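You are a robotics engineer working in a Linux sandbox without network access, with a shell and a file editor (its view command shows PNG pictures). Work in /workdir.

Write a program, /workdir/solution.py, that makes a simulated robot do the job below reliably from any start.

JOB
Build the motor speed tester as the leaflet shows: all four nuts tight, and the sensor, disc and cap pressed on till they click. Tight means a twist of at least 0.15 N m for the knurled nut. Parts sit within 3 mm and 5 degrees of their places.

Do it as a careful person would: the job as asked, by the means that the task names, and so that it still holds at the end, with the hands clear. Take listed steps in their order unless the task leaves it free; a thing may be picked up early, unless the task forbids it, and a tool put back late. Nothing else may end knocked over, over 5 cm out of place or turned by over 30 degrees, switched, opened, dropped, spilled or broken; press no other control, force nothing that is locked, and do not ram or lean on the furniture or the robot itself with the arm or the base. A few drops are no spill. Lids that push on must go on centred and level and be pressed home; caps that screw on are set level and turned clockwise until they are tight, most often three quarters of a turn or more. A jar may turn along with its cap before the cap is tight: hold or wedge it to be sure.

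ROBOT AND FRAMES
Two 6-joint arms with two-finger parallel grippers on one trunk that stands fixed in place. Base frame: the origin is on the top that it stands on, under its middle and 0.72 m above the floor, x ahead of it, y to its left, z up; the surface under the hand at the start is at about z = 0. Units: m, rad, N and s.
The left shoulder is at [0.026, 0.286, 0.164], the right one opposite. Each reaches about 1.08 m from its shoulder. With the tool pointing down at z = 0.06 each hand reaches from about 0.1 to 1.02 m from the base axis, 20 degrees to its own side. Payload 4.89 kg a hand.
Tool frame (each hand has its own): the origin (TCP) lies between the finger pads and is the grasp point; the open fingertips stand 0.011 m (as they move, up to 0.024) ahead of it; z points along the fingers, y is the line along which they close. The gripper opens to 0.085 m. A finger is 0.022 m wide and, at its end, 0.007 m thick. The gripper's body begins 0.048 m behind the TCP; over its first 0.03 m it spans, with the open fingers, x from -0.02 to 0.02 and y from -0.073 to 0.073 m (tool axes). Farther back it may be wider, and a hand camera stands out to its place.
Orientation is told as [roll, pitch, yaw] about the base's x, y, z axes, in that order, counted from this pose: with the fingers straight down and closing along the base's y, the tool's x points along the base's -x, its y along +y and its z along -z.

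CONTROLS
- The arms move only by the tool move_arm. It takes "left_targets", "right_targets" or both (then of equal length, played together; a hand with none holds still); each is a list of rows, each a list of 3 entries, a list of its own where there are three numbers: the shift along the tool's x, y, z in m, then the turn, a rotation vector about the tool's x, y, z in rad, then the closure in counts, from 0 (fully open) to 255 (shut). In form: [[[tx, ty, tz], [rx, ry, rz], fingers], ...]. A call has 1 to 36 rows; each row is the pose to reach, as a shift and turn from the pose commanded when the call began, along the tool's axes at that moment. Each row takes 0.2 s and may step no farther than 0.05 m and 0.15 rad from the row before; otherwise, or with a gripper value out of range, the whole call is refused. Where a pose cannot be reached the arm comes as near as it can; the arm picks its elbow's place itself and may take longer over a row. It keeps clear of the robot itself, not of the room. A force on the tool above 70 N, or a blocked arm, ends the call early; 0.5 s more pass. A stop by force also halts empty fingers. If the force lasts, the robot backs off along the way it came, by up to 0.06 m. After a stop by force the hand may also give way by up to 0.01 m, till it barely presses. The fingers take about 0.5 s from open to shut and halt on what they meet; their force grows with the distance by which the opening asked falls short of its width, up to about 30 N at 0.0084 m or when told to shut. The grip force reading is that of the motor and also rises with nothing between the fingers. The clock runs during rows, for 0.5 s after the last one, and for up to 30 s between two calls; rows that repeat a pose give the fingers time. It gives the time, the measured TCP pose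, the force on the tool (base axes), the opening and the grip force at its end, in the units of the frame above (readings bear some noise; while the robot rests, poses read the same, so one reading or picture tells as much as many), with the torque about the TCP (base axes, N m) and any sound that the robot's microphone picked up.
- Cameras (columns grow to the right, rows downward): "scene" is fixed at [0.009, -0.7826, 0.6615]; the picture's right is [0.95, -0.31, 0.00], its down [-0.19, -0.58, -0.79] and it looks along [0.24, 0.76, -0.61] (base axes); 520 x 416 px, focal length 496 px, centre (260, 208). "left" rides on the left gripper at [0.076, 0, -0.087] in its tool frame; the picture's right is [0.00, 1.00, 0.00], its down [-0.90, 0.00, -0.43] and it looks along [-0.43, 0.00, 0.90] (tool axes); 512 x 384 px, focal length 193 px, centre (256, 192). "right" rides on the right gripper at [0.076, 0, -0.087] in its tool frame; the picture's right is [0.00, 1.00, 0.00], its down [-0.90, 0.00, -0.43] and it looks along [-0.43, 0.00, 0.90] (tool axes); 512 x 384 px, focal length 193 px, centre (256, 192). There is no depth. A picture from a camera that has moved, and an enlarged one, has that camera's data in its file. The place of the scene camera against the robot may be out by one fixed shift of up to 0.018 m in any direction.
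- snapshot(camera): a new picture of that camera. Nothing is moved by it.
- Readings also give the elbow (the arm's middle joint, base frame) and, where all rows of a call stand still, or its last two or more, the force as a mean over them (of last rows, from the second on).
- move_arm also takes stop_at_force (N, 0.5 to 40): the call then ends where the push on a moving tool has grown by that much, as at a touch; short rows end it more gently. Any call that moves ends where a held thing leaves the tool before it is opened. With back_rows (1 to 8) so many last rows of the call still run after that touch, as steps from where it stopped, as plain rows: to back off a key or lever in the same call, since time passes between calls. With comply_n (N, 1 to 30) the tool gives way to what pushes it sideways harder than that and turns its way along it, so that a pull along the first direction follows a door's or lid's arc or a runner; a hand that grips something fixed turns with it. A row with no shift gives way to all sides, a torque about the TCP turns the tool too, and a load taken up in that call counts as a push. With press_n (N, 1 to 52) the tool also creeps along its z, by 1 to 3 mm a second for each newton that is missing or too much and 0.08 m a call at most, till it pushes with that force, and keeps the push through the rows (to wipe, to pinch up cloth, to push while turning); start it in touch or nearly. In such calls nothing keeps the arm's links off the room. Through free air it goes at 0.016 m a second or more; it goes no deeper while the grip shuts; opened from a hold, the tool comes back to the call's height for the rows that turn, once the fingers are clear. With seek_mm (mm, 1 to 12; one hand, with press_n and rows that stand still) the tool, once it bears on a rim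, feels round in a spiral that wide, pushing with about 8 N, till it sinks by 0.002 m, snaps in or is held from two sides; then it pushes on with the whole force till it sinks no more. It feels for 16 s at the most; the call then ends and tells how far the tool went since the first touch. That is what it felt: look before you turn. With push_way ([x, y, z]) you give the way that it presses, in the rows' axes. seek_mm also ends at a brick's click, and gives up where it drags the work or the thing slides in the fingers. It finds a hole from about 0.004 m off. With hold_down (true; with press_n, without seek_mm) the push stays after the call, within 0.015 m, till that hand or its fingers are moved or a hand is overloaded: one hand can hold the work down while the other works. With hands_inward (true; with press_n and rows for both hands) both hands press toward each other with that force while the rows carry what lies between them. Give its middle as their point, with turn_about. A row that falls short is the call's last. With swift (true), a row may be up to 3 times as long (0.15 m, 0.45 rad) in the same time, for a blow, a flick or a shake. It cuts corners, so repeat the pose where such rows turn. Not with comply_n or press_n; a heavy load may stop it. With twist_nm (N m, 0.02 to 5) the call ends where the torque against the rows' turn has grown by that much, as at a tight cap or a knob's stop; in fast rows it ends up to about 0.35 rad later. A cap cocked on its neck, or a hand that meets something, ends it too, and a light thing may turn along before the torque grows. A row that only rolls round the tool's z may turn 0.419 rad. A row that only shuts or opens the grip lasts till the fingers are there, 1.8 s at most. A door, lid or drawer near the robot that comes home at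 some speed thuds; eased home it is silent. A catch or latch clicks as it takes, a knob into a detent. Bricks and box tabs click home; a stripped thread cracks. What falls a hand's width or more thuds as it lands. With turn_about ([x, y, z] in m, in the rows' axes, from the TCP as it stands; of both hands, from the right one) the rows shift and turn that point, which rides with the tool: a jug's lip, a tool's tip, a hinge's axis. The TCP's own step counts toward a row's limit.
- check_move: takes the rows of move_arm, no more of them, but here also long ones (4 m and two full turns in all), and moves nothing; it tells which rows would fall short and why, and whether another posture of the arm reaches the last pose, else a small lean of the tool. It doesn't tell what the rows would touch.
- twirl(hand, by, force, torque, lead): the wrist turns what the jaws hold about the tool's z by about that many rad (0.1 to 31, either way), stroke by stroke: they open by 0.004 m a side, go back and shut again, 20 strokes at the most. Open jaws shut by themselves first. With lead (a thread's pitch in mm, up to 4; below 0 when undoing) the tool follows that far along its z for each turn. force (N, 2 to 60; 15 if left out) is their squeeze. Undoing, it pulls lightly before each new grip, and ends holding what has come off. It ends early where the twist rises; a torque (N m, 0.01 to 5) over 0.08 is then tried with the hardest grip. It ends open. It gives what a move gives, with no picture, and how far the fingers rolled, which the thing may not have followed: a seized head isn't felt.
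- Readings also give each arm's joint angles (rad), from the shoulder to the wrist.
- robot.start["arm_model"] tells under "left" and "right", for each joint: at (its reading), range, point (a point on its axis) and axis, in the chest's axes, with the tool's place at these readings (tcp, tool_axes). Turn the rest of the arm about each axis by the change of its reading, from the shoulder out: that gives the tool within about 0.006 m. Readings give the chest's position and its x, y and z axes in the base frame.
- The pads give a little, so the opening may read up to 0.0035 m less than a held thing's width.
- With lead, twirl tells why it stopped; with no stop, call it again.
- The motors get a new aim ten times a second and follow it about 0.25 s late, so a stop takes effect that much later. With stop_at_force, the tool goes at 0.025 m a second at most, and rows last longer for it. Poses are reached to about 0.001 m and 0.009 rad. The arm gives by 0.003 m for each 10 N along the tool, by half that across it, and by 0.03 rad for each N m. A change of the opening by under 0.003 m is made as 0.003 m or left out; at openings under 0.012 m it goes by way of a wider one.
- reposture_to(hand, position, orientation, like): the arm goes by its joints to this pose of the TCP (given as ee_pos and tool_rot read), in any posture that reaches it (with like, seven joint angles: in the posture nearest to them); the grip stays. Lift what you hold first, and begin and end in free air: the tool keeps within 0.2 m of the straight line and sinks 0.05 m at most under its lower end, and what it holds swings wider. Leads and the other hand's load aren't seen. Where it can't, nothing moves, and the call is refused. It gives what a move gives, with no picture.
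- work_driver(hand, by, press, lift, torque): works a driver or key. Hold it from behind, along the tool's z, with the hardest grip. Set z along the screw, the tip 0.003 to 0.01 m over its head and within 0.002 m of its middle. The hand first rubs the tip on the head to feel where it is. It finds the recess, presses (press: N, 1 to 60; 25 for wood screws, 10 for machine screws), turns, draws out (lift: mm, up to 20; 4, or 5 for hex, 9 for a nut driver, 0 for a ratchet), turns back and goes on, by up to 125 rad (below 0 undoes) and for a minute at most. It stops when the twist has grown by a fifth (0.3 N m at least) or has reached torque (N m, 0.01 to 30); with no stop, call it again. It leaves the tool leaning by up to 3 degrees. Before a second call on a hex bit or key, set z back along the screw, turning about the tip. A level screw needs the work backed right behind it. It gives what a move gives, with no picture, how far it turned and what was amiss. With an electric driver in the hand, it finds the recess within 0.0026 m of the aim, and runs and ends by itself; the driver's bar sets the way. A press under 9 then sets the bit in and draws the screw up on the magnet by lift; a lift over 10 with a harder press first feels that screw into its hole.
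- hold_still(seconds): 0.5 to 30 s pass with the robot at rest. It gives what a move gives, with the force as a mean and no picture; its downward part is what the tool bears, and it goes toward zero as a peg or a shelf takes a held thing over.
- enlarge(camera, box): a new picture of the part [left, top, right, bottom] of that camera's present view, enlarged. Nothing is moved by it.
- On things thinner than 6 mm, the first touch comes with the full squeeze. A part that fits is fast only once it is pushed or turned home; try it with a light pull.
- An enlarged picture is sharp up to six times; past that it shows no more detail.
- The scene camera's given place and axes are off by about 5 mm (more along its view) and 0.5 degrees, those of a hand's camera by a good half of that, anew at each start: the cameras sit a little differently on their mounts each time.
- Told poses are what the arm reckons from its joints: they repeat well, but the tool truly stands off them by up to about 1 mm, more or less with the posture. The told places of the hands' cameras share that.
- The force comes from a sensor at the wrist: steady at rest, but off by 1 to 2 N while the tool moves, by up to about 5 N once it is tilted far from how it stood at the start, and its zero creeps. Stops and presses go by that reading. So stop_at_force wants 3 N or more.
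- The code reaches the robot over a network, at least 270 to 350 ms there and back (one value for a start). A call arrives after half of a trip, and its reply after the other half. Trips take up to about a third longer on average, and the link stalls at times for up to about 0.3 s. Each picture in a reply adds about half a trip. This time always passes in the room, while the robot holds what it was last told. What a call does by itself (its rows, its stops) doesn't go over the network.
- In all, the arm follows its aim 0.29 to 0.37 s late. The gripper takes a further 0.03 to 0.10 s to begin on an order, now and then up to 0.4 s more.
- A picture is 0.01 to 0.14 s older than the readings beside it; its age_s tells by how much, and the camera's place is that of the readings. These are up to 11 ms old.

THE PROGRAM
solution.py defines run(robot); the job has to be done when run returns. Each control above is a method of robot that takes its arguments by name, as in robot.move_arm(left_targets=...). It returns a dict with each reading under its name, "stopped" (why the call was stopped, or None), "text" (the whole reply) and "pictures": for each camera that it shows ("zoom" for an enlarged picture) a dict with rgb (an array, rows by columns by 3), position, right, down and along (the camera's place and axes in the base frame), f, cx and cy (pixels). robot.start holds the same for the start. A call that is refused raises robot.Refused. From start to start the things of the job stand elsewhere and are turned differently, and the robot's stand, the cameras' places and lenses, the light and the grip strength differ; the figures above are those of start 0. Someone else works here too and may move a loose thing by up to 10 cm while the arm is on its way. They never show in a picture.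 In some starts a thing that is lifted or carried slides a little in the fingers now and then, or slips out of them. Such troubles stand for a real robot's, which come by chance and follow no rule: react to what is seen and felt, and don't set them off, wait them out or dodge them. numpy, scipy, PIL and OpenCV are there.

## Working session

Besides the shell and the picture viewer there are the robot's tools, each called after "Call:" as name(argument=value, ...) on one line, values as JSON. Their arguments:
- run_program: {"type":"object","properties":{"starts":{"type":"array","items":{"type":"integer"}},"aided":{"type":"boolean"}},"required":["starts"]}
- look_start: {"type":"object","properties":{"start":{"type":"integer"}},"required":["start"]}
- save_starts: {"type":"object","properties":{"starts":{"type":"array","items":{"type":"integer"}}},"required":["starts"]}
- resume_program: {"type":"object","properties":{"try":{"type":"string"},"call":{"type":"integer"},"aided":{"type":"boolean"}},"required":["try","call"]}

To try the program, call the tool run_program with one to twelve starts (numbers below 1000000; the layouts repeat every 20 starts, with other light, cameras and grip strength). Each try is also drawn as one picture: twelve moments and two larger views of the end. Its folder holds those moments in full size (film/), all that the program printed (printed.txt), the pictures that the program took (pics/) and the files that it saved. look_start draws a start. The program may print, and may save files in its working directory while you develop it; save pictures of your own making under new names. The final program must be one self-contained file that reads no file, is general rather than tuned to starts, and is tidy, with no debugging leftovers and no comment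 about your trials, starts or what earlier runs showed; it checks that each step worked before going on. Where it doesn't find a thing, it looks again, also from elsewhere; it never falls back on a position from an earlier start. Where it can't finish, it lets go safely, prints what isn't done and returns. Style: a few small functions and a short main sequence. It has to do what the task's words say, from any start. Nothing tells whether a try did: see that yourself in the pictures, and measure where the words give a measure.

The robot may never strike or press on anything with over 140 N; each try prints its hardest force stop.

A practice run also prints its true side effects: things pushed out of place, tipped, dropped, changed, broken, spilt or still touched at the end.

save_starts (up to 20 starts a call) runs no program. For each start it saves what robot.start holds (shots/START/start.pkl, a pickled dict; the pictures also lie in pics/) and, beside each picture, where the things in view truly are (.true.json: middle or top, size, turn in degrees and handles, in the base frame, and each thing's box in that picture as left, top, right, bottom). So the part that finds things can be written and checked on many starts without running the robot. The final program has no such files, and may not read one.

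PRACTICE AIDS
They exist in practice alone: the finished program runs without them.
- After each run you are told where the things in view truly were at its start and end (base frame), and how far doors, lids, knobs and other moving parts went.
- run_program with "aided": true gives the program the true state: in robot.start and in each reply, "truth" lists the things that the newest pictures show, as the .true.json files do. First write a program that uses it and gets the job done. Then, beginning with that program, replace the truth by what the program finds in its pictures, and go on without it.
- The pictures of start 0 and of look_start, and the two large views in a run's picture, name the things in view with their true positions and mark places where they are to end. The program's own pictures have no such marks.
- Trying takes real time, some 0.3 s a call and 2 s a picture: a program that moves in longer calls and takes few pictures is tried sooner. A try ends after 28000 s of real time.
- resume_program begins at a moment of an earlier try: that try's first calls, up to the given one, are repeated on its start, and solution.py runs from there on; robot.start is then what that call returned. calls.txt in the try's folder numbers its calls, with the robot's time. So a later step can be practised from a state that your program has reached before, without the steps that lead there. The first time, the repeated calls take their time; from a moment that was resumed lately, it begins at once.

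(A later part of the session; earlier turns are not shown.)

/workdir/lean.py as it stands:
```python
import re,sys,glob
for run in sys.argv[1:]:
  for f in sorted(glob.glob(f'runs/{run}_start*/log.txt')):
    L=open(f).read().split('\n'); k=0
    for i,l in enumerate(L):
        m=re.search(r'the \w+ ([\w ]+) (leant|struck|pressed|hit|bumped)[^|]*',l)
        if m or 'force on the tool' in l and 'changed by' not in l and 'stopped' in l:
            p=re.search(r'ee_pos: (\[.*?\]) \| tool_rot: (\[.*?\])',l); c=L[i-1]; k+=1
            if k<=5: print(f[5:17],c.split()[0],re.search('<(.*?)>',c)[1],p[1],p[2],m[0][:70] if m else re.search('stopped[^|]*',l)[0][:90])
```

Call:
run_program(starts=[160,161,164,165,166,170,172,174,177,179])

```text
start 160: the program ran to its end; ended at 1455 s after 406 calls; force stops 0; side effects: none; picture: runs/028_start160/film.png
truly, at the start (base frame, m): steel base middle [0.167, 0.124, 0.06], turned 106.0 degrees; square post middle [0.356, 0.036, 0.053], turned -89.0 degrees; square post middle [0.4, 0.037, 0.053], turned -89.0 degrees; square post middle [0.357, -0.008, 0.053], turned -89.0 degrees; square post middle [0.401, -0.007, 0.053], turned -89.0 degrees; top plate middle [0.485, 0.184, 0.008], turned -5.0 degrees; test motor middle [0.377, -0.212, 0.059], turned 37.0 degrees; speed sensor middle [0.494, -0.361, 0.01], turned -110.0 degrees; striped disc middle [0.33, -0.348, 0.009], turned -29.0 degrees; shaft cap middle [0.15, -0.288, 0.01], turned -91.0 degrees; knurled nut middle [0.353, 0.202, 0.007], turned 56.0 degrees; knurled nut middle [0.156, -0.156, 0.007], turned 149.0 degrees; knurled nut middle [0.203, -0.023, 0.007], turned -130.0 degrees; knurled nut middle [0.338, 0.149, 0.007],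 turned 88.0 degrees; fuse middle [0.491, -0.508, 0.016], turned -90.0 degrees; relay middle [0.419, -0.462, 0.013], turned -90.0 degrees
truly, at the end (base frame, m): steel base middle [0.165, 0.122, 0.06], turned 106.0 degrees; square post middle [0.163, 0.038, 0.059], turned -74.0 degrees; square post middle [0.119, 0.191, 0.059], turned 16.0 degrees; square post middle [0.211, 0.052, 0.059], turned -164.0 degrees; square post middle [0.167, 0.205, 0.059], turned -164.0 degrees; top plate middle [0.165, 0.122, 0.111], turned 106.0 degrees; test motor middle [0.165, 0.122, 0.102], turned 106.0 degrees; speed sensor middle [0.176, 0.084, 0.115], turned -74.0 degrees; striped disc middle [0.165, 0.122, 0.138], turned 106.0 degrees; shaft cap middle [0.165, 0.122, 0.157], turned -135.0 degrees; knurled nut middle [0.119, 0.192, 0.119], turned -28.0 degrees; knurled nut middle [0.167, 0.206, 0.119], turned -169.0 degrees; knurled nut middle [0.163, 0.038, 0.119], turned 169.0 degrees; knurled nut middle [0.211, 0.052, 0.119], turned 52.0 degrees; orange banana plug middle [0.279, 0.305, 0.006], turned -90.0 degrees; orange banana plug middle [0.279, 0.335, 0.006], turned -90.0 degrees
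While at the nut: the nut does not come tight.
The tester is built.

start 161: the program ran to its end; ended at 1358 s after 386 calls; force stops 0; side effects: none; picture: runs/028_start161/film.png
truly, at the start (base frame, m): steel base middle [0.265, 0.457, 0.06], turned -16.0 degrees; square post middle [0.383, 0.703, 0.053], turned -121.0 degrees; square post middle [0.42, 0.68, 0.053], turned -121.0 degrees; square post middle [0.36, 0.665, 0.053], turned -121.0 degrees; square post middle [0.397, 0.642, 0.053], turned -121.0 degrees; top plate middle [0.474, 0.412, 0.019], turned 87.0 degrees; test motor middle [0.315, 0.205, 0.059], turned -12.0 degrees; speed sensor middle [0.261, 0.275, 0.01], turned 178.0 degrees; striped disc middle [0.349, 0.309, 0.009], turned -91.0 degrees; shaft cap middle [0.387, 0.209, 0.01], turned -166.0 degrees; knurled nut middle [0.19, 0.669, 0.007], turned -8.0 degrees; knurled nut middle [0.215, 0.766, 0.007], turned 110.0 degrees; knurled nut middle [0.218, 0.602, 0.007], turned 34.0 degrees; knurled nut middle [0.309, 0.564, 0.007], turned -15.0 degrees; relay middle [0.367, 0.084, 0.013], turned -90.0 degrees; fuse middle [0.455, 0.092, 0.016], turned -90.0 degrees
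truly, at the end (base frame, m): steel base middle [0.316, 0.512, 0.06], turned -72.0 degrees; square post middle [0.365, 0.443, 0.059], turned -162.0 degrees; square post middle [0.317, 0.428, 0.059], turned -72.0 degrees; square post middle [0.314, 0.596, 0.059], turned -161.0 degrees; square post middle [0.267, 0.58, 0.059], turned -72.0 degrees; top plate middle [0.316, 0.512, 0.111], turned 108.0 degrees; speed sensor middle [0.328, 0.475, 0.115], turned -73.0 degrees; striped disc middle [0.316, 0.512, 0.138], turned 108.0 degrees; shaft cap middle [0.316, 0.512, 0.157], turned -42.0 degrees; knurled nut middle [0.364, 0.443, 0.119], turned -72.0 degrees; knurled nut middle [0.317, 0.428, 0.119], turned -34.0 degrees; knurled nut middle [0.267, 0.58, 0.119], turned 46.0 degrees; knurled nut middle [0.315, 0.596, 0.119], turned -33.0 degrees; peg board middle [0.39, 0.673, 0.013], turned -121.0 degrees; plate rest middle [0.486, 0.442, 0.006], turned -82.0 degrees; speed tester leaflet middle [0.639, 0.564, 0.133], turned -90.0 degrees
The tester is built.

start 164: the program ran to its end; ended at 1175 s after 263 calls; force stops 0; side effects: none; picture: runs/028_start164/film.png
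truly, at the start (base frame, m): steel base middle [0.175, -0.154, 0.06], turned 174.0 degrees; square post middle [0.362, 0.118, 0.053], turned -74.0 degrees; square post middle [0.405, 0.129, 0.053], turned -74.0 degrees; square post middle [0.374, 0.075, 0.053], turned -74.0 degrees; square post middle [0.416, 0.087, 0.053], turned -74.0 degrees; top plate middle [0.415, -0.117, 0.02], turned -88.0 degrees; test motor middle [0.473, -0.379, 0.059], turned -74.0 degrees; speed sensor middle [0.445, -0.281, 0.01], turned -73.0 degrees; striped disc middle [0.236, -0.306, 0.009], turned -180.0 degrees; shaft cap middle [0.127, -0.308, 0.01], turned -24.0 degrees; knurled nut middle [0.223, 0.018, 0.007], turned 27.0 degrees; knurled nut middle [0.277, 0.069, 0.007], turned -136.0 degrees; knurled nut middle [0.23, 0.104, 0.007], turned 176.0 degrees; knurled nut middle [0.307, 0.231, 0.007], turned 111.0 degrees; speed tester leaflet middle [0.586, -0.112, 0.133], turned -90.0 degrees; fuse middle [0.405, -0.508, 0.016], turned -90.0 degrees
truly, at the end (base frame, m): steel base middle [0.174, -0.156, 0.06], turned 173.0 degrees; square post middle [0.25, -0.192, 0.059], turned -8.0 degrees; square post middle [0.092, -0.17, 0.059], turned -97.0 degrees; square post middle [0.257, -0.142, 0.059], turned -97.0 degrees; square post middle [0.098, -0.121, 0.059], turned -98.0 degrees; top plate middle [0.174, -0.156, 0.111], turned 173.0 degrees; test motor middle [0.473, -0.379, 0.059], turned -74.0 degrees; speed sensor middle [0.445, -0.281, 0.01], turned -73.0 degrees; striped disc middle [0.236, -0.306, 0.009], turned -180.0 degrees; shaft cap middle [0.315, -0.238, 0.01], turned -174.0 degrees; knurled nut middle [0.098, -0.121, 0.119], turned 2.0 degrees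; knurled nut middle [0.25, -0.191, 0.119], turned 159.0 degrees; knurled nut middle [0.257, -0.141, 0.119], turned 66.0 degrees; knurled nut middle [0.092, -0.17, 0.119], turned 108.0 degrees
While at the nut: there is no clear way for the hand.
While at the nut: there is no clear way for the hand.
While at the nut: there is no clear way for the hand.
While at the nut: there is no clear way for the hand.
Not fitted: nut, motor, sensor, disc, cap

start 165: the program ran to its end; ended at 1534 s after 441 calls; force stops 0; side effects: none; picture: runs/028_start165/film.png
truly, at the start (base frame, m): steel base middle [0.331, 0.467, 0.06], turned -96.0 degrees; square post middle [0.373, 0.762, 0.053], turned -108.0 degrees; square post middle [0.415, 0.748, 0.053], turned -108.0 degrees; square post middle [0.359, 0.72, 0.053], turned -108.0 degrees; square post middle [0.401, 0.707, 0.053], turned -108.0 degrees; top plate middle [0.461, 0.528, 0.019], turned 90.0 degrees; test motor middle [0.477, 0.275, 0.059], turned -148.0 degrees; speed sensor middle [0.172, 0.385, 0.01], turned 153.0 degrees; striped disc middle [0.367, 0.253, 0.009], turned 84.0 degrees; shaft cap middle [0.189, 0.316, 0.01], turned -67.0 degrees; knurled nut middle [0.172, 0.584, 0.007], turned -107.0 degrees; knurled nut middle [0.451, 0.649, 0.007], turned -157.0 degrees; knurled nut middle [0.296, 0.632, 0.007], turned 56.0 degrees; knurled nut middle [0.244, 0.602, 0.007], turned 38.0 degrees; control board leaflet middle [0.626, -0.09, 0.133], turned -90.0 degrees; orange banana plug middle [0.279, 0.935, 0.006], turned -90.0 degrees
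truly, at the end (base frame, m): steel base middle [0.344, 0.464, 0.06], turned -86.0 degrees; square post middle [0.314, 0.542, 0.059], turned -86.0 degrees; square post middle [0.364, 0.546, 0.059], turned -86.0 degrees; square post middle [0.323, 0.383, 0.059], turned -177.0 degrees; square post middle [0.373, 0.386, 0.059], turned -87.0 degrees; top plate middle [0.343, 0.465, 0.111], turned 93.0 degrees; test motor middle [0.343, 0.465, 0.102], turned 93.0 degrees; speed sensor middle [0.346, 0.426, 0.115], turned -87.0 degrees; striped disc middle [0.343, 0.465, 0.138], turned 93.0 degrees; shaft cap middle [0.343, 0.465, 0.157], turned 146.0 degrees; knurled nut middle [0.314, 0.543, 0.119], turned -140.0 degrees; knurled nut middle [0.324, 0.383, 0.119], turned 73.0 degrees; knurled nut middle [0.363, 0.546, 0.119], turned 16.0 degrees; knurled nut middle [0.373, 0.386, 0.119], turned 15.0 degrees; plate rest middle [0.48, 0.502, 0.006], turned -84.0 degrees; speed tester leaflet middle [0.626, 0.5, 0.133], turned -90.0 degrees
While at the post: the sensor is no longer there.
The tester is built.

start 166: the program ran to its end; ended at 1453 s after 403 calls; force stops 0; side effects: none; picture: runs/028_start166/film.png
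truly, at the start (base frame, m): steel base middle [0.296, 0.517, 0.06], turned -84.0 degrees; square post middle [0.38, 0.755, 0.053], turned -97.0 degrees; square post middle [0.423, 0.749, 0.053], turned -97.0 degrees; square post middle [0.374, 0.712, 0.053], turned -97.0 degrees; square post middle [0.418, 0.706, 0.053], turned -97.0 degrees; top plate middle [0.142, 0.728, 0.008], turned 102.0 degrees; test motor middle [0.379, 0.325, 0.059], turned 82.0 degrees; speed sensor middle [0.168, 0.311, 0.01], turned 68.0 degrees; striped disc middle [0.27, 0.312, 0.009], turned -89.0 degrees; shaft cap middle [0.199, 0.415, 0.01], turned 96.0 degrees; knurled nut middle [0.311, 0.847, 0.007], turned -35.0 degrees; knurled nut middle [0.369, 0.837, 0.007], turned -90.0 degrees; knurled nut middle [0.421, 0.642, 0.007], turned -138.0 degrees; knurled nut middle [0.321, 0.708, 0.007], turned 135.0 degrees; control board leaflet middle [0.576, -0.04, 0.133], turned -90.0 degrees; fuse middle [0.441, 0.142, 0.016], turned -90.0 degrees
truly, at the end (base frame, m): steel base middle [0.316, 0.52, 0.06], turned -69.0 degrees; square post middle [0.263, 0.585, 0.059], turned -69.0 degrees; square post middle [0.31, 0.603, 0.059], turned -69.0 degrees; square post middle [0.321, 0.436, 0.059], turned -159.0 degrees; square post middle [0.368, 0.454, 0.059], turned -159.0 degrees; top plate middle [0.316, 0.519, 0.111], turned 111.0 degrees; test motor middle [0.316, 0.519, 0.102], turned 111.0 degrees; speed sensor middle [0.33, 0.483, 0.115], turned 111.0 degrees; striped disc middle [0.316, 0.519, 0.138], turned 111.0 degrees; shaft cap middle [0.316, 0.519, 0.157], turned 57.0 degrees; knurled nut middle [0.263, 0.585, 0.119], turned -88.0 degrees; knurled nut middle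 [0.368, 0.454, 0.119], turned -96.0 degrees; knurled nut middle [0.31, 0.603, 0.119], turned 173.0 degrees; knurled nut middle [0.321, 0.436, 0.119], turned 145.0 degrees; plate rest middle [0.42, 0.55, 0.006], turned -90.0 degrees; speed tester leaflet middle [0.569, 0.582, 0.133], turned -90.0 degrees
The tester is built.

start 170: the program ran to its end; ended at 1624 s after 551 calls; force stops 0; side effects: none; picture: runs/028_start170/film.png
truly, at the start (base frame, m): steel base middle [0.316, 0.502, 0.06], turned 51.0 degrees; square post middle [0.352, 0.698, 0.053], turned -100.0 degrees; square post middle [0.395, 0.69, 0.053], turned -100.0 degrees; square post middle [0.344, 0.655, 0.053], turned -100.0 degrees; square post middle [0.387, 0.647, 0.053], turned -100.0 degrees; top plate middle [0.471, 0.444, 0.02], turned -91.0 degrees; test motor middle [0.234, 0.337, 0.059], turned 102.0 degrees; speed sensor middle [0.33, 0.205, 0.01], turned 88.0 degrees; striped disc middle [0.436, 0.257, 0.009], turned -15.0 degrees; knurled nut middle [0.22, 0.709, 0.007], turned -135.0 degrees; knurled nut middle [0.493, 0.673, 0.007], turned -6.0 degrees; knurled nut middle [0.227, 0.817, 0.007], turned 132.0 degrees; knurled nut middle [0.17, 0.515, 0.007], turned 180.0 degrees; fuse middle [0.491, 0.092, 0.016], turned -90.0 degrees; fuse middle [0.455, 0.092, 0.016], turned -90.0 degrees; control board leaflet middle [0.626, -0.09, 0.133], turned -90.0 degrees
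truly, at the end (base frame, m): steel base middle [0.358, 0.481, 0.06], turned 83.0 degrees; square post middle [0.392, 0.557, 0.059], turned -98.0 degrees; square post middle [0.343, 0.564, 0.059], turned -97.0 degrees; square post middle [0.322, 0.405, 0.059], turned 83.0 degrees; square post middle [0.373, 0.399, 0.059], turned 172.0 degrees; top plate middle [0.359, 0.481, 0.113], turned -97.0 degrees; test motor middle [0.359, 0.481, 0.103], turned -97.0 degrees; speed sensor middle [0.364, 0.519, 0.117], turned -97.0 degrees; striped disc middle [0.359, 0.48, 0.139], turned -97.0 degrees; shaft cap middle [0.359, 0.48, 0.158], turned 42.0 degrees; knurled nut middle [0.393, 0.557, 0.121], turned -160.0 degrees; knurled nut middle [0.323, 0.405, 0.119], turned 45.0 degrees; knurled nut middle [0.343, 0.564, 0.121], turned 105.0 degrees; knurled nut middle [0.373, 0.398, 0.119], turned 111.0 degrees; speed tester leaflet middle [0.63, 0.537, 0.133], turned -93.0 degrees; plate rest middle [0.471, 0.444, 0.006], turned -91.0 degrees
While at the post: the part slipped out of the fingers.
While at the nut: the part slipped out of the fingers.
While at the nut: the part slipped out of the fingers.
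The tester is built.

start 172: the program ran to its end; ended at 1796 s after 539 calls; force stops 0; side effects: none; picture: runs/028_start172/film.png
truly, at the start (base frame, m): steel base middle [0.365, 0.519, 0.06], turned -85.0 degrees; square post middle [0.398, 0.733, 0.053], turned -64.0 degrees; square post middle [0.438, 0.753, 0.053], turned -64.0 degrees; square post middle [0.418, 0.694, 0.053], turned -64.0 degrees; square post middle [0.457, 0.713, 0.053], turned -64.0 degrees; top plate middle [0.468, 0.485, 0.02], turned -90.0 degrees; test motor middle [0.236, 0.357, 0.059], turned 161.0 degrees; speed sensor middle [0.326, 0.333, 0.01], turned 128.0 degrees; striped disc middle [0.075, 0.293, 0.009], turned 87.0 degrees; shaft cap middle [0.388, 0.297, 0.01], turned 149.0 degrees; knurled nut middle [0.25, 0.56, 0.007], turned -100.0 degrees; knurled nut middle [0.226, 0.459, 0.007], turned 27.0 degrees; knurled nut middle [0.311, 0.688, 0.007], turned 119.0 degrees; knurled nut middle [0.197, 0.592, 0.007], turned -129.0 degrees; speed tester leaflet middle [0.633, 0.493, 0.133], turned -92.0 degrees; plate rest middle [0.468, 0.485, 0.006], turned -90.0 degrees
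truly, at the end (base frame, m): steel base middle [0.364, 0.519, 0.06], turned -85.0 degrees; square post middle [0.345, 0.436, 0.059], turned -85.0 degrees; square post middle [0.332, 0.596, 0.059], turned -85.0 degrees; square post middle [0.395, 0.441, 0.059], turned -175.0 degrees; square post middle [0.381, 0.6, 0.059], turned -175.0 degrees; top plate middle [0.364, 0.518, 0.111], turned -85.0 degrees; test motor middle [0.364, 0.518, 0.102], turned -85.0 degrees; speed sensor middle [0.36, 0.557, 0.115], turned -85.0 degrees; striped disc middle [0.033, 0.206, 0.009], turned 84.0 degrees; shaft cap middle [0.388, 0.297, 0.01], turned 149.0 degrees; knurled nut middle [0.396, 0.441, 0.119], turned 159.0 degrees; knurled nut middle [0.331, 0.596, 0.119], turned 114.0 degrees; knurled nut middle [0.381, 0.6, 0.119], turned 80.0 degrees; knurled nut middle [0.346, 0.437, 0.119], turned -103.0 degrees; controller module middle [0.26, 0.101, 0.01], turned -90.0 degrees; display module middle [0.253, 0.01, 0.01], turned -90.0 degrees
While at the post: the disc is no longer there.
While at the disc: no disc is to be seen within reach.
While at the disc: no disc is to be seen within reach.
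While at the disc: no disc is to be seen within reach.
While at the disc: no disc is to be seen within reach.
Not fitted: disc, cap

start 174: the program ran to its end; ended at 1404 s after 375 calls; force stops 0; side effects: none; picture: runs/028_start174/film.png
truly, at the start (base frame, m): steel base middle [0.353, 0.487, 0.06], turned 87.0 degrees; square post middle [0.394, 0.741, 0.053], turned -109.0 degrees; square post middle [0.435, 0.727, 0.053], turned -109.0 degrees; square post middle [0.379, 0.7, 0.053], turned -109.0 degrees; square post middle [0.421, 0.685, 0.053], turned -109.0 degrees; top plate middle [0.465, 0.516, 0.02], turned -87.0 degrees; test motor middle [0.31, 0.202, 0.059], turned 175.0 degrees; speed sensor middle [0.13, 0.311, 0.01], turned -84.0 degrees; striped disc middle [0.284, 0.302, 0.009], turned -98.0 degrees; shaft cap middle [0.377, 0.237, 0.01], turned -87.0 degrees; knurled nut middle [0.243, 0.487, 0.007], turned 48.0 degrees; knurled nut middle [0.327, 0.732, 0.007], turned 62.0 degrees; knurled nut middle [0.568, 0.807, 0.007], turned 62.0 degrees; knurled nut middle [0.211, 0.555, 0.007], turned 33.0 degrees; control board leaflet middle [0.626, -0.09, 0.133], turned -90.0 degrees; fuse middle [0.491, 0.092, 0.016], turned -90.0 degrees
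truly, at the end (base frame, m): steel base middle [0.351, 0.486, 0.06], turned 88.0 degrees; square post middle [0.328, 0.567, 0.059], turned -92.0 degrees; square post middle [0.378, 0.565, 0.059], turned -93.0 degrees; square post middle [0.322, 0.407, 0.059], turned 177.0 degrees; square post middle [0.373, 0.405, 0.059], turned 176.0 degrees; top plate middle [0.351, 0.487, 0.111], turned -92.0 degrees; test motor middle [0.351, 0.487, 0.102], turned -92.0 degrees; speed sensor middle [0.353, 0.526, 0.115], turned 88.0 degrees; striped disc middle [0.351, 0.487, 0.138], turned -92.0 degrees; shaft cap middle [0.351, 0.487, 0.157], turned -44.0 degrees; knurled nut middle [0.379, 0.565, 0.119], turned 63.0 degrees; knurled nut middle [0.323, 0.407, 0.119], turned 81.0 degrees; knurled nut middle [0.329, 0.567, 0.119], turned 18.0 degrees; knurled nut middle [0.373, 0.406, 0.119], turned 7.0 degrees; plate rest middle [0.465, 0.516, 0.006], turned -87.0 degrees; speed tester leaflet middle [0.622, 0.488, 0.133], turned -91.0 degrees
The tester is built.

start 177: the program ran to its end; ended at 1239 s after 339 calls; force stops 0; side effects: none; picture: runs/028_start177/film.png
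truly, at the start (base frame, m): steel base middle [0.313, -0.152, 0.06], turned 174.0 degrees; square post middle [0.389, 0.042, 0.053], turned -82.0 degrees; square post middle [0.432, 0.049, 0.053], turned -82.0 degrees; square post middle [0.395, -0.001, 0.053], turned -82.0 degrees; square post middle [0.439, 0.005, 0.053], turned -82.0 degrees; top plate middle [0.188, 0.037, 0.008], turned -87.0 degrees; test motor middle [0.406, -0.284, 0.059], turned 95.0 degrees; speed sensor middle [0.412, -0.36, 0.01], turned 132.0 degrees; striped disc middle [0.246, -0.342, 0.009], turned 142.0 degrees; shaft cap middle [0.477, -0.337, 0.01], turned -167.0 degrees; knurled nut middle [0.216, 0.144, 0.007], turned -176.0 degrees; knurled nut middle [0.156, -0.123, 0.007], turned -9.0 degrees; knurled nut middle [0.188, 0.03, 0.007], turned -106.0 degrees; knurled nut middle [0.318, -0.052, 0.007], turned 27.0 degrees; motor driver middle [0.367, -0.462, 0.012], turned -90.0 degrees; relay middle [0.419, -0.462, 0.013], turned -90.0 degrees
truly, at the end (base frame, m): steel base middle [0.312, -0.154, 0.06], turned 174.0 degrees; square post middle [0.389, -0.186, 0.059], turned -6.0 degrees; square post middle [0.229, -0.17, 0.059], turned -4.0 degrees; square post middle [0.394, -0.137, 0.059], turned -95.0 degrees; square post middle [0.235, -0.121, 0.059], turned -96.0 degrees; top plate middle [0.311, -0.154, 0.111], turned 174.0 degrees; test motor middle [0.311, -0.154, 0.102], turned 174.0 degrees; speed sensor middle [0.35, -0.158, 0.115], turned 174.0 degrees; striped disc middle [0.311, -0.154, 0.138], turned 174.0 degrees; shaft cap middle [0.311, -0.154, 0.157], turned -143.0 degrees; knurled nut middle [0.394, -0.137, 0.119], turned 113.0 degrees; knurled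 nut middle [0.23, -0.17, 0.119], turned -9.0 degrees; knurled nut middle [0.235, -0.121, 0.119], turned 177.0 degrees; knurled nut middle [0.389, -0.187, 0.119], turned 71.0 degrees; plate rest middle [0.47, -0.1, 0.006], turned -90.0 degrees; peg board middle [0.414, 0.024, 0.013], turned -82.0 degrees
The tester is built.

start 179: the program ran to its end; ended at 1307 s after 357 calls; force stops 0; side effects: none; picture: runs/028_start179/film.png
truly, at the start (base frame, m): steel base middle [0.341, 0.613, 0.06], turned -100.0 degrees; square post middle [0.368, 0.86, 0.053], turned -120.0 degrees; square post middle [0.406, 0.838, 0.053], turned -120.0 degrees; square post middle [0.346, 0.821, 0.053], turned -120.0 degrees; square post middle [0.384, 0.8, 0.053], turned -120.0 degrees; top plate middle [0.469, 0.609, 0.02], turned -90.0 degrees; test motor middle [0.23, 0.389, 0.059], turned -152.0 degrees; speed sensor middle [0.321, 0.424, 0.01], turned -177.0 degrees; striped disc middle [0.406, 0.411, 0.009], turned 166.0 degrees; shaft cap middle [0.365, 0.313, 0.01], turned -84.0 degrees; knurled nut middle [0.275, 0.749, 0.007], turned 166.0 degrees; knurled nut middle [0.232, 0.803, 0.007], turned -16.0 degrees; knurled nut middle [0.235, 0.651, 0.007], turned -18.0 degrees; knurled nut middle [0.191, 0.507, 0.007], turned 109.0 degrees; speed tester leaflet middle [0.637, 0.624, 0.133], turned -91.0 degrees; plate rest middle [0.469, 0.609, 0.006], turned -90.0 degrees
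truly, at the end (base frame, m): steel base middle [0.34, 0.612, 0.06], turned -100.0 degrees; square post middle [0.329, 0.695, 0.059], turned 80.0 degrees; square post middle [0.378, 0.687, 0.059], turned 80.0 degrees; square post middle [0.302, 0.538, 0.059], turned 170.0 degrees; square post middle [0.351, 0.529, 0.059], turned 79.0 degrees; top plate middle [0.34, 0.612, 0.111], turned -100.0 degrees; test motor middle [0.34, 0.613, 0.102], turned -100.0 degrees; speed sensor middle [0.347, 0.651, 0.115], turned -99.0 degrees; striped disc middle [0.34, 0.613, 0.138], turned -100.0 degrees; shaft cap middle [0.34, 0.613, 0.157], turned -108.0 degrees; knurled nut middle [0.378, 0.687, 0.119], turned 116.0 degrees; knurled nut middle [0.329, 0.695, 0.119], turned -52.0 degrees; knurled nut middle [0.301, 0.537, 0.119], turned 7.0 degrees; knurled nut middle [0.351, 0.529, 0.119], turned 162.0 degrees; plate rest middle [0.469, 0.609, 0.006], turned -90.0 degrees; peg board middle [0.376, 0.831, 0.013], turned -120.0 degrees
The tester is built.
```

```bash
cd /workdir; python3 lean.py 028 | cut -c1-200; cat lg.py; grep -n "FAILED" runs/028_start164/log.txt | head -3; n=$(grep -n FAILED runs/028_start164/log.txt | head -1 | cut -d: -f1); sed -n $((n-12)),$((n+22))p runs/028_start164/log.txt | cut -c1-260
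```

```text
# lg.py run from to : compact log
import sys,re,glob
d=sorted(glob.glob(f'/workdir/runs/*{sys.argv[1]}') or glob.glob(f'/workdir/runs/*_start{sys.argv[1]}'))[-1]
a,b=int(sys.argv[2]),int(sys.argv[3]); n=0
for l in open(d+'/log.txt'):
    m=re.match(r'\[(\d+)\]',l)
    if m: n=int(m[1])
    if a<=n<=b:
        l=re.sub(r"\| (right|left) joints allow[^|]*",'',l.rstrip()); l=re.sub(r" cpu=\d+( rss=\d+)?|'(right|left)_targets': |move_arm |ee_pos: |tool_|wrist_|; the commanded pose now lies on the row's line, as far along as the tool got| \((right|left) hand\)|'",'',l)
        l=l.replace('the force on the tool changed by as much as was asked','TOUCH').replace(', ',',').replace(' | ','|').replace('[0.','[.').replace(',0.',',.').replace('-0.','-.')  if not l.startswith('##') else l
        print(l[:420])
547:## FAILED there is no clear way for the hand
552:## FAILED there is no clear way for the hand
557:## FAILED there is no clear way for the hand
[250] twirl {'hand': 'right', 'by': 31, 'torque': 0.25, 'lead': 1.0} <fit/fit/tighten> cpu=62 rss=234
    time: 1112.2 | ee_pos: [0.0915, -0.1698, 0.1386] | tool_rot: [0.007, 0.004, -1.766] | force: [-0.3, 0.5, -0.2] | mean force: [-0.35, 0.57, -0.15] | wrist_torque: [-0.06, -0.04, -0.03] | opening: 0.0324 | grip_force: 0.0 | fingers rolled: 15.708 | strokes: 
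## TWIRLED -1.5240086980896905 None
[251] move_arm {'right_targets': '2 rows last [0.0009, 0.0009, -0.0025] [0.007, -0.004, -0.0] 255'} <fit/tighten/straight> cpu=63 rss=234
    time: 1113.7 | ee_pos: [0.0917, -0.1698, 0.1387] | tool_rot: [0.002, -0.002, -1.766] | force: [-2.7, 0.0, -2.2] | wrist_torque: [-0.05, -0.09, -0.03] | opening: 0.0213 | grip_force: 41.8 | right joints allow a turn about the tool's z of: [0.349, -5.585]
[252] twirl {'hand': 'right', 'by': 31, 'torque': 0.25, 'lead': 1.0} <fit/fit/tighten> cpu=63 rss=234
    time: 1137.6 | ee_pos: [0.0917, -0.17, 0.138] | tool_rot: [0.004, -0.005, -0.485] | force: [-0.2, 0.7, 0.0] | mean force: [-0.09, 0.74, 0.03] | wrist_torque: [-0.11, -0.03, -0.02] | opening: 0.0324 | grip_force: 0.2 | fingers rolled: 2.199 | strokes: 3 | s
## TWIRLED -2.125559295836063 the twist at the wrist rose to the torque asked for
[253] move_arm {'right_targets': '2 rows last [0.0, -0.0, -0.0] [-0.0, 0.0, 0.0] 134'} <fit/let_go/set_fingers> cpu=63 rss=234
    time: 1139.2 | ee_pos: [0.0917, -0.17, 0.138] | tool_rot: [0.004, -0.005, -0.485] | force: [0.0, 0.7, -0.2] | mean force: [-0.06, 0.76, 0.05] | wrist_torque: [-0.11, -0.01, -0.02] | opening: 0.0405 | grip_force: 0.0 | right joints allow a turn about the to
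[254] move_arm {'right_targets': '3 rows last [0.0, 0.0, -0.06] [-0.0, 0.0, 0.0] 134', 'stop_at_force': 20} <fit/let_go/straight> cpu=63 rss=234
    time: 1142.9 | ee_pos: [0.0914, -0.1704, 0.1978] | tool_rot: [0.004, -0.005, -0.485] | force: [-0.6, 0.3, -0.3] | wrist_torque: [-0.03, -0.09, -0.02] | opening: 0.0405 | grip_force: 0.0 | right joints allow a turn about the tool's z of: [1.571, -4.363]
## FAILED there is no clear way for the hand
[255] move_arm {'right_targets': '2 rows last [-0.0, 0.0, -0.0] [0.0, 0.0, -0.0] 110'} <back_off/let_go/set_fingers> cpu=66 rss=234
    time: 1147.5 | ee_pos: [0.0915, -0.1704, 0.1978] | tool_rot: [0.004, -0.005, -0.485] | force: [-0.7, 0.0, -0.1] | mean force: [-0.66, 0.14, -0.18] | wrist_torque: [0.0, -0.1, -0.04] | opening: 0.0483 | grip_force: 0.0 | right joints allow a turn about the 
[256] move_arm {'right_targets': '3 rows last [-0.0, 0.0, -0.06] [-0.0, -0.0, 0.0] 110', 'stop_at_force': 20} <back_off/let_go/straight> cpu=66 rss=234
    time: 1151.1 | ee_pos: [0.0912, -0.1707, 0.2578] | tool_rot: [0.004, -0.005, -0.485] | force: [-0.3, 0.8, -0.4] | wrist_torque: [-0.11, -0.05, -0.03] | opening: 0.0483 | grip_force: 0.0 | right joints allow a turn about the tool's z of: [1.571, -4.363]
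## FAILED there is no clear way for the hand
[257] move_arm {'right_targets': '2 rows last [-0.0, 0.0, -0.0] [0.0, -0.0, 0.0] 86'} <back_off/let_go/set_fingers> cpu=68 rss=234
    time: 1154.8 | ee_pos: [0.0912, -0.1707, 0.2577] | tool_rot: [0.004, -0.005, -0.485] | force: [-0.5, 0.8, -0.6] | mean force: [-0.35, 0.66, -0.47] | wrist_torque: [-0.11, -0.08, -0.03] | opening: 0.0564 | grip_force: 0.0 | right joints allow a turn about t
[258] move_arm {'right_targets': '3 rows last [-0.0, -0.0, -0.06] [0.0, -0.0, -0.0] 86', 'stop_at_force': 20} <back_off/let_go/straight> cpu=68 rss=234
    time: 1158.5 | ee_pos: [0.091, -0.1705, 0.3179] | tool_rot: [0.004, -0.005, -0.485] | force: [-0.1, 0.4, -0.1] | wrist_torque: [-0.04, -0.03, -0.02] | opening: 0.0564 | grip_force: 0.1 | right joints allow a turn about the tool's z of: [1.571, -4.363]
## FAILED there is no clear way for the hand
[259] move_arm {'right_targets': '2 rows last [-0.0, 0.0, -0.0] [-0.0, -0.0, -0.0] 62'} <back_off/let_go/set_fingers> cpu=70 rss=234
    time: 1162.3 | ee_pos: [0.091, -0.1705, 0.3179] | tool_rot: [0.004, -0.005, -0.485] | force: [-0.3, 0.5, 0.2] | mean force: [-0.44, 0.57, 0.02] | wrist_torque: [-0.08, -0.07, -0.02] | opening: 0.0645 | grip_force: 0.0 | right joints allow a turn about the 
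[260] move_arm {'right_targets': '3 rows last [-0.0, 0.0, -0.06] [-0.0, 0.0, -0.0] 62', 'stop_at_force': 20} <back_off/let_go/straight> cpu=70 rss=234
    time: 1166.0 | ee_pos: [0.0906, -0.1711, 0.3782] | tool_rot: [0.004, -0.005, -0.485] | force: [0.0, 0.4, -0.1] | wrist_torque: [-0.07, -0.02, -0.02] | opening: 0.0645 | grip_force: 0.1 | right joints allow a turn about the tool's z of: [1.571, -4.363]
## FAILED there is no clear way for the hand
[261] move_arm {'right_targets': '2 rows last [-0.0, 0.0, -0.0] [-0.0, -0.0, -0.0] 37'} <back_off/let_go/set_fingers> cpu=72 rss=234
    time: 1169.7 | ee_pos: [0.0906, -0.1711, 0.3782] | tool_rot: [0.004, -0.005, -0.485] | force: [-0.1, 0.3, 0.0] | mean force: [-0.16, 0.44, -0.02] | wrist_torque: [-0.05, -0.03, -0.03] | opening: 0.0737 | grip_force: 0.0 | right joints allow a turn about th
[262] move_arm {'right_targets': '3 rows last [-0.0, -0.0, -0.06] [-0.0, -0.0, 0.0] 37', 'stop_at_force': 20} <back_off/let_go/straight> cpu=72 rss=234
    time: 1173.5 | ee_pos: [0.0901, -0.1707, 0.438] | tool_rot: [0.004, -0.005, -0.485] | force: [-0.1, 0.5, 0.0] | wrist_torque: [-0.08, -0.03, -0.01] | opening: 0.0737 | grip_force: 0.0 | right joints allow a turn about the tool's z of: [1.571, -4.363]
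[263] move_arm {'right_targets': '2 rows last [-0.0, -0.0, -0.0] [0.0, -0.0, 0.0] 37'} <withdraw/straight> cpu=72 rss=234
    time: 1174.9 | ee_pos: [0.0901, -0.1707, 0.438] | tool_rot: [0.004, -0.005, -0.485] | force: [0.0, 0.4, -0.1] | mean force: [-0.15, 0.51, -0.1] | wrist_torque: [-0.06, -0.01, -0.01] | opening: 0.0737 | grip_force: 0.0 | right joints allow a turn about the 
```

```bash
cd /workdir && cat x_trunk.py; grep -l -i "trunk" runs/*/printed.txt | head; grep -h -i -o ".\{60\}trunk.\{60\}" runs/0[01]*/printed.txt runs/0[01]*/log.txt 2>/dev/null | grep -v "hardest press" | sort | uniq -c | sort -rn | head -5; grep -n "FAILED\|STOCK\|disc" runs/028_start172/log.txt | cut -c1-230 | head -50
```

```text
def run(robot):
    b=Bench(robot); arm=b.arm; b.idle.stand_aside(); arm.travel(sum(arm.way(pose(.35,0,.2),.3),[]))
    for lean in 0,.5,.9:
      for z in .03,.12,.25:
        out=[]
        for y in -.15,-.075,0,.075,.15:
            path=[pose(.35,y,z,PI,lean)@pose(yaw=0)]+[pose(x,y,z,PI,lean) for x in np.arange(.33,-.1,-.015)]
            # keep the wrist's roll moderate: same lean, hand turned half round
            path=[P@pose(yaw=PI) for P in path]
            t=robot.check_move(**arm.rows(path))['text']
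            m=re.search(r'row (\d+): ([^;)]*)',t)
            out.append((y,round(path[int(m[1])-1][0,3],3),m[2][-12:]) if m else (y,None))
        print(lean,z,out)
    print(t)
runs/013_start41/printed.txt
runs/013_start50/printed.txt
42:## STOCK peg b(428,722)0.58 top p(468,484)0.82 nut(250,560)0.94 nut(312,688)0.90 nut(198,592)0.90 nut(226,458)0.89 motor(236,356)0.55 senso(326,332)0.63 disc(76,292)0.53 cap(388,298)0.86
95:## STOCK peg b(428,722)0.63 top p(468,484)0.83 nut(250,560)0.93 nut(312,688)0.91 nut(196,592)0.90 nut(226,458)0.90 motor(300,244)0.70 senso(326,332)0.63 disc(76,292)0.37 cap(388,298)0.87
99:## M inspect [52] <disc [75.1, 292.7, 0.0] yaw-2.8 tilt0.0 s0.33> d [-0.8, 0.7, 0.0] [0.0, 0.0, -7.8]
103:## M inspect [54] <disc [75.2, 293.1, 0.0] yaw12.0 tilt0.0 s1.00> d [-0.7, 1.2, 0.0] [0.0, 0.0, 7.0]
104:## KEY disc [0.55, 0.48, 0.48]
110:## M grasp [57] <disc [78.7, 290.3, 0.0] yaw72.0 tilt0.0 s0.00> d [-1.6, -4.2, 0.0] [0.0, 0.0, 0.0]
111:## FAILED the disc is no longer there
138:## STOCK peg b(428,722)0.58 top p(468,484)0.81 nut(250,560)0.92 nut(196,592)0.90 nut(312,688)0.90 nut(226,458)0.89 motor(300,244)0.57 senso(326,332)0.64 disc(34,206)0.42 cap(388,298)0.87
787:## STEP 12 disc after call 368 t 1409.1
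791:## M inspect [370] <disc [33.0, 205.5, 0.0] yaw9.4 tilt0.0 s1.00> d [-1.1, -0.4, 0.0] [0.0, 0.0, -0.6]
792:## KEY disc [0.92, 0.73, 0.72]
796:## M inspect [372] <disc [33.1, 205.2, 0.0] yaw9.4 tilt0.0 s1.00> d [-1.1, -0.6, 0.0] [0.0, 0.0, -0.6]
797:## KEY disc [0.91, 0.72, 0.69]
807:## KEY disc [0.83, 0.67, 0.61]
808:## RECOG 378 disc [66.0, 190.0] <disc [33.0, 205.3, 0.0] yaw84.4 tilt0.0 s1.00> [('UP', 1.0), ('UP', 1.0), ('UP', 1.0)]
812:## RECOG 380 disc [154.0, 310.0] None []
816:## RECOG 382 disc [294.0, 252.0] None []
820:## RECOG 384 disc [470.0, 674.0] None []
824:## RECOG 386 disc [442.0, 728.0] None []
828:## RECOG 388 disc [360.0, 568.0] None []
832:## RECOG 390 disc [369.0, 468.0] None []
833:## FAILED no disc is to be seen within reach
860:## STOCK peg b(428,722)0.80 disc(34,204)0.37 cap(388,298)0.88
861:## STEP 12 disc after call 406 t 1496.1
865:## M inspect [408] <disc [365.3, 515.5, 143.1] yaw-84.8 tilt0.0 s0.11> d [2.4, 0.8, 14.1] [0.0, 0.0, -0.2]
869:## M inspect [410] <disc [366.6, 517.2, 130.0] yaw-84.2 tilt0.0 s0.10> d [0.9, 2.2, 1.0] [0.0, 0.0, 0.5]
873:## RECOG 412 disc [476.0, 428.0] None []
877:## RECOG 414 disc [478.0, 544.0] None []
881:## RECOG 416 disc [462.0, 758.0] None []
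885:## RECOG 418 disc [390.0, 770.0] None []
889:## RECOG 420 disc [144.0, 318.0] None []
893:## RECOG 422 disc [134.0, 258.0] None []
903:## KEY disc [0.82, 0.67, 0.61]
904:## RECOG 428 disc [66.0, 190.0] <disc [33.0, 205.3, 0.0] yaw84.4 tilt0.0 s1.00> [('UP', 1.0), ('UP', 1.0), ('UP', 1.0)]
908:## RECOG 430 disc [598.0, 936.0] None []
912:## RECOG 432 disc [360.0, 568.0] None []
916:## RECOG 434 disc [369.0, 469.0] None []
920:## M inspect [436] <disc [33.1, 205.0, 0.0] yaw9.4 tilt0.0 s0.99> d [-0.7, 1.2, 0.0] [0.0, 0.0, -0.6]
921:## KEY disc [0.91, 0.71, 0.68]
925:## M inspect [438] <disc [33.1, 205.1, 0.0] yaw9.3 tilt0.0 s1.00> d [-0.7, 1.2, 0.0] [0.0, 0.0, -0.7]
926:## KEY disc [0.91, 0.7, 0.7]
927:## FAILED no disc is to be seen within reach
954:## STOCK peg b(428,722)0.81 disc(342,110)0.12 cap(388,298)0.83
955:## STEP 12 disc after call 454 t 1612.1
959:## M inspect [456] <disc [364.8, 515.7, 141.9] yaw-85.5 tilt0.0 s0.13> d [2.2, 0.3, 12.9] [0.0, 0.0, -0.8]
963:## M inspect [458] <disc [366.0, 516.4, 133.5] yaw-84.7 tilt0.0 s0.10> d [1.6, 1.7, 4.5] [0.0, 0.0, -0.0]
973:## KEY disc [0.82, 0.67, 0.63]
974:## RECOG 464 disc [76.0, 202.0] <disc [33.2, 205.3, 0.0] yaw84.4 tilt0.0 s0.91> [('UP', 1.0), ('UP', 1.0), ('UP', 0.91)]
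978:## RECOG 466 disc [128.0, 282.0] None []
982:## RECOG 468 disc [476.0, 426.0] None []
```

```bash
cd /workdir && grep -l "check_move" runs/*/calls.txt | head; for f in $(grep -l "def run(robot):" runs/025*/solution.py); do echo $f; cat $(dirname $f)/printed.txt | cut -c1-300 | head -14; done; grep -i trunk runs/013_start41/printed.txt | cut -c1-400 | head -3
```

```text
runs/006_start1/calls.txt
runs/014_start27/calls.txt
runs/014_start7/calls.txt
runs/025_start113/calls.txt
runs/025_start113/solution.py
0 0.03 [(-0.15, None), (-0.075, np.float64(0.045), "robot's body"), (0, np.float64(0.09), "robot's body"), (0.075, np.float64(0.045), "robot's body"), (0.15, np.float64(0.03), "robot's body")]
0 0.12 [(-0.15, None), (-0.075, np.float64(0.015), "robot's body"), (0, np.float64(0.075), "robot's body"), (0.075, np.float64(0.015), "robot's body"), (0.15, np.float64(-0.0), "robot's body")]
0 0.25 [(-0.15, None), (-0.075, np.float64(-0.03), "robot's body"), (0, np.float64(0.045), "robot's body"), (0.075, np.float64(-0.03), "robot's body"), (0.15, np.float64(-0.045), "robot's body")]
0.5 0.03 [(-0.15, np.float64(0.21), "robot's body"), (-0.075, np.float64(0.075), "robot's body"), (0, np.float64(0.165), "robot's body"), (0.075, np.float64(0.15), "robot's body"), (0.15, np.float64(0.15), "robot's body")]
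0.5 0.12 [(-0.15, None), (-0.075, np.float64(0.045), "robot's body"), (0, np.float64(0.135), "robot's body"), (0.075, np.float64(0.12), "robot's body"), (0.15, np.float64(0.135), "robot's body")]
0.5 0.25 [(-0.15, None), (-0.075, np.float64(0.015), "robot's body"), (0, np.float64(0.09), "robot's body"), (0.075, np.float64(0.09), "robot's body"), (0.15, np.float64(0.09), "robot's body")]
0.9 0.03 [(-0.15, np.float64(0.195), "robot's body"), (-0.075, np.float64(0.105), "robot's body"), (0, np.float64(0.24), "robot's body"), (0.075, np.float64(0.255), "robot's body"), (0.15, np.float64(0.255), "robot's body")]
0.9 0.12 [(-0.15, None), (-0.075, np.float64(0.075), "robot's body"), (0, np.float64(0.225), "robot's body"), (0.075, np.float64(0.225), "robot's body"), (0.15, np.float64(0.225), "robot's body")]
0.9 0.25 [(-0.15, None), (-0.075, np.float64(0.045), "robot's body"), (0, np.float64(0.18), "robot's body"), (0.075, np.float64(0.18), "robot's body"), (0.15, np.float64(0.18), "robot's body")]
right hand would fall short: row 12, 13, 14, 15, 16, 17, 18, 19, 20, 21, 22, 23, 24, 25, 26, 27, 28, 29, 30 (row 12: the arm would meet the robot's body; short by 0.014 m and 0.0 rad; no clear posture reaches the last pose from here; it does with the tool turned by [-0.227, 0.367, -0.297] rad about 
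hardest press of base, trunk or arm so far: 36 N
hardest press of base, trunk or arm so far: 36 N
```

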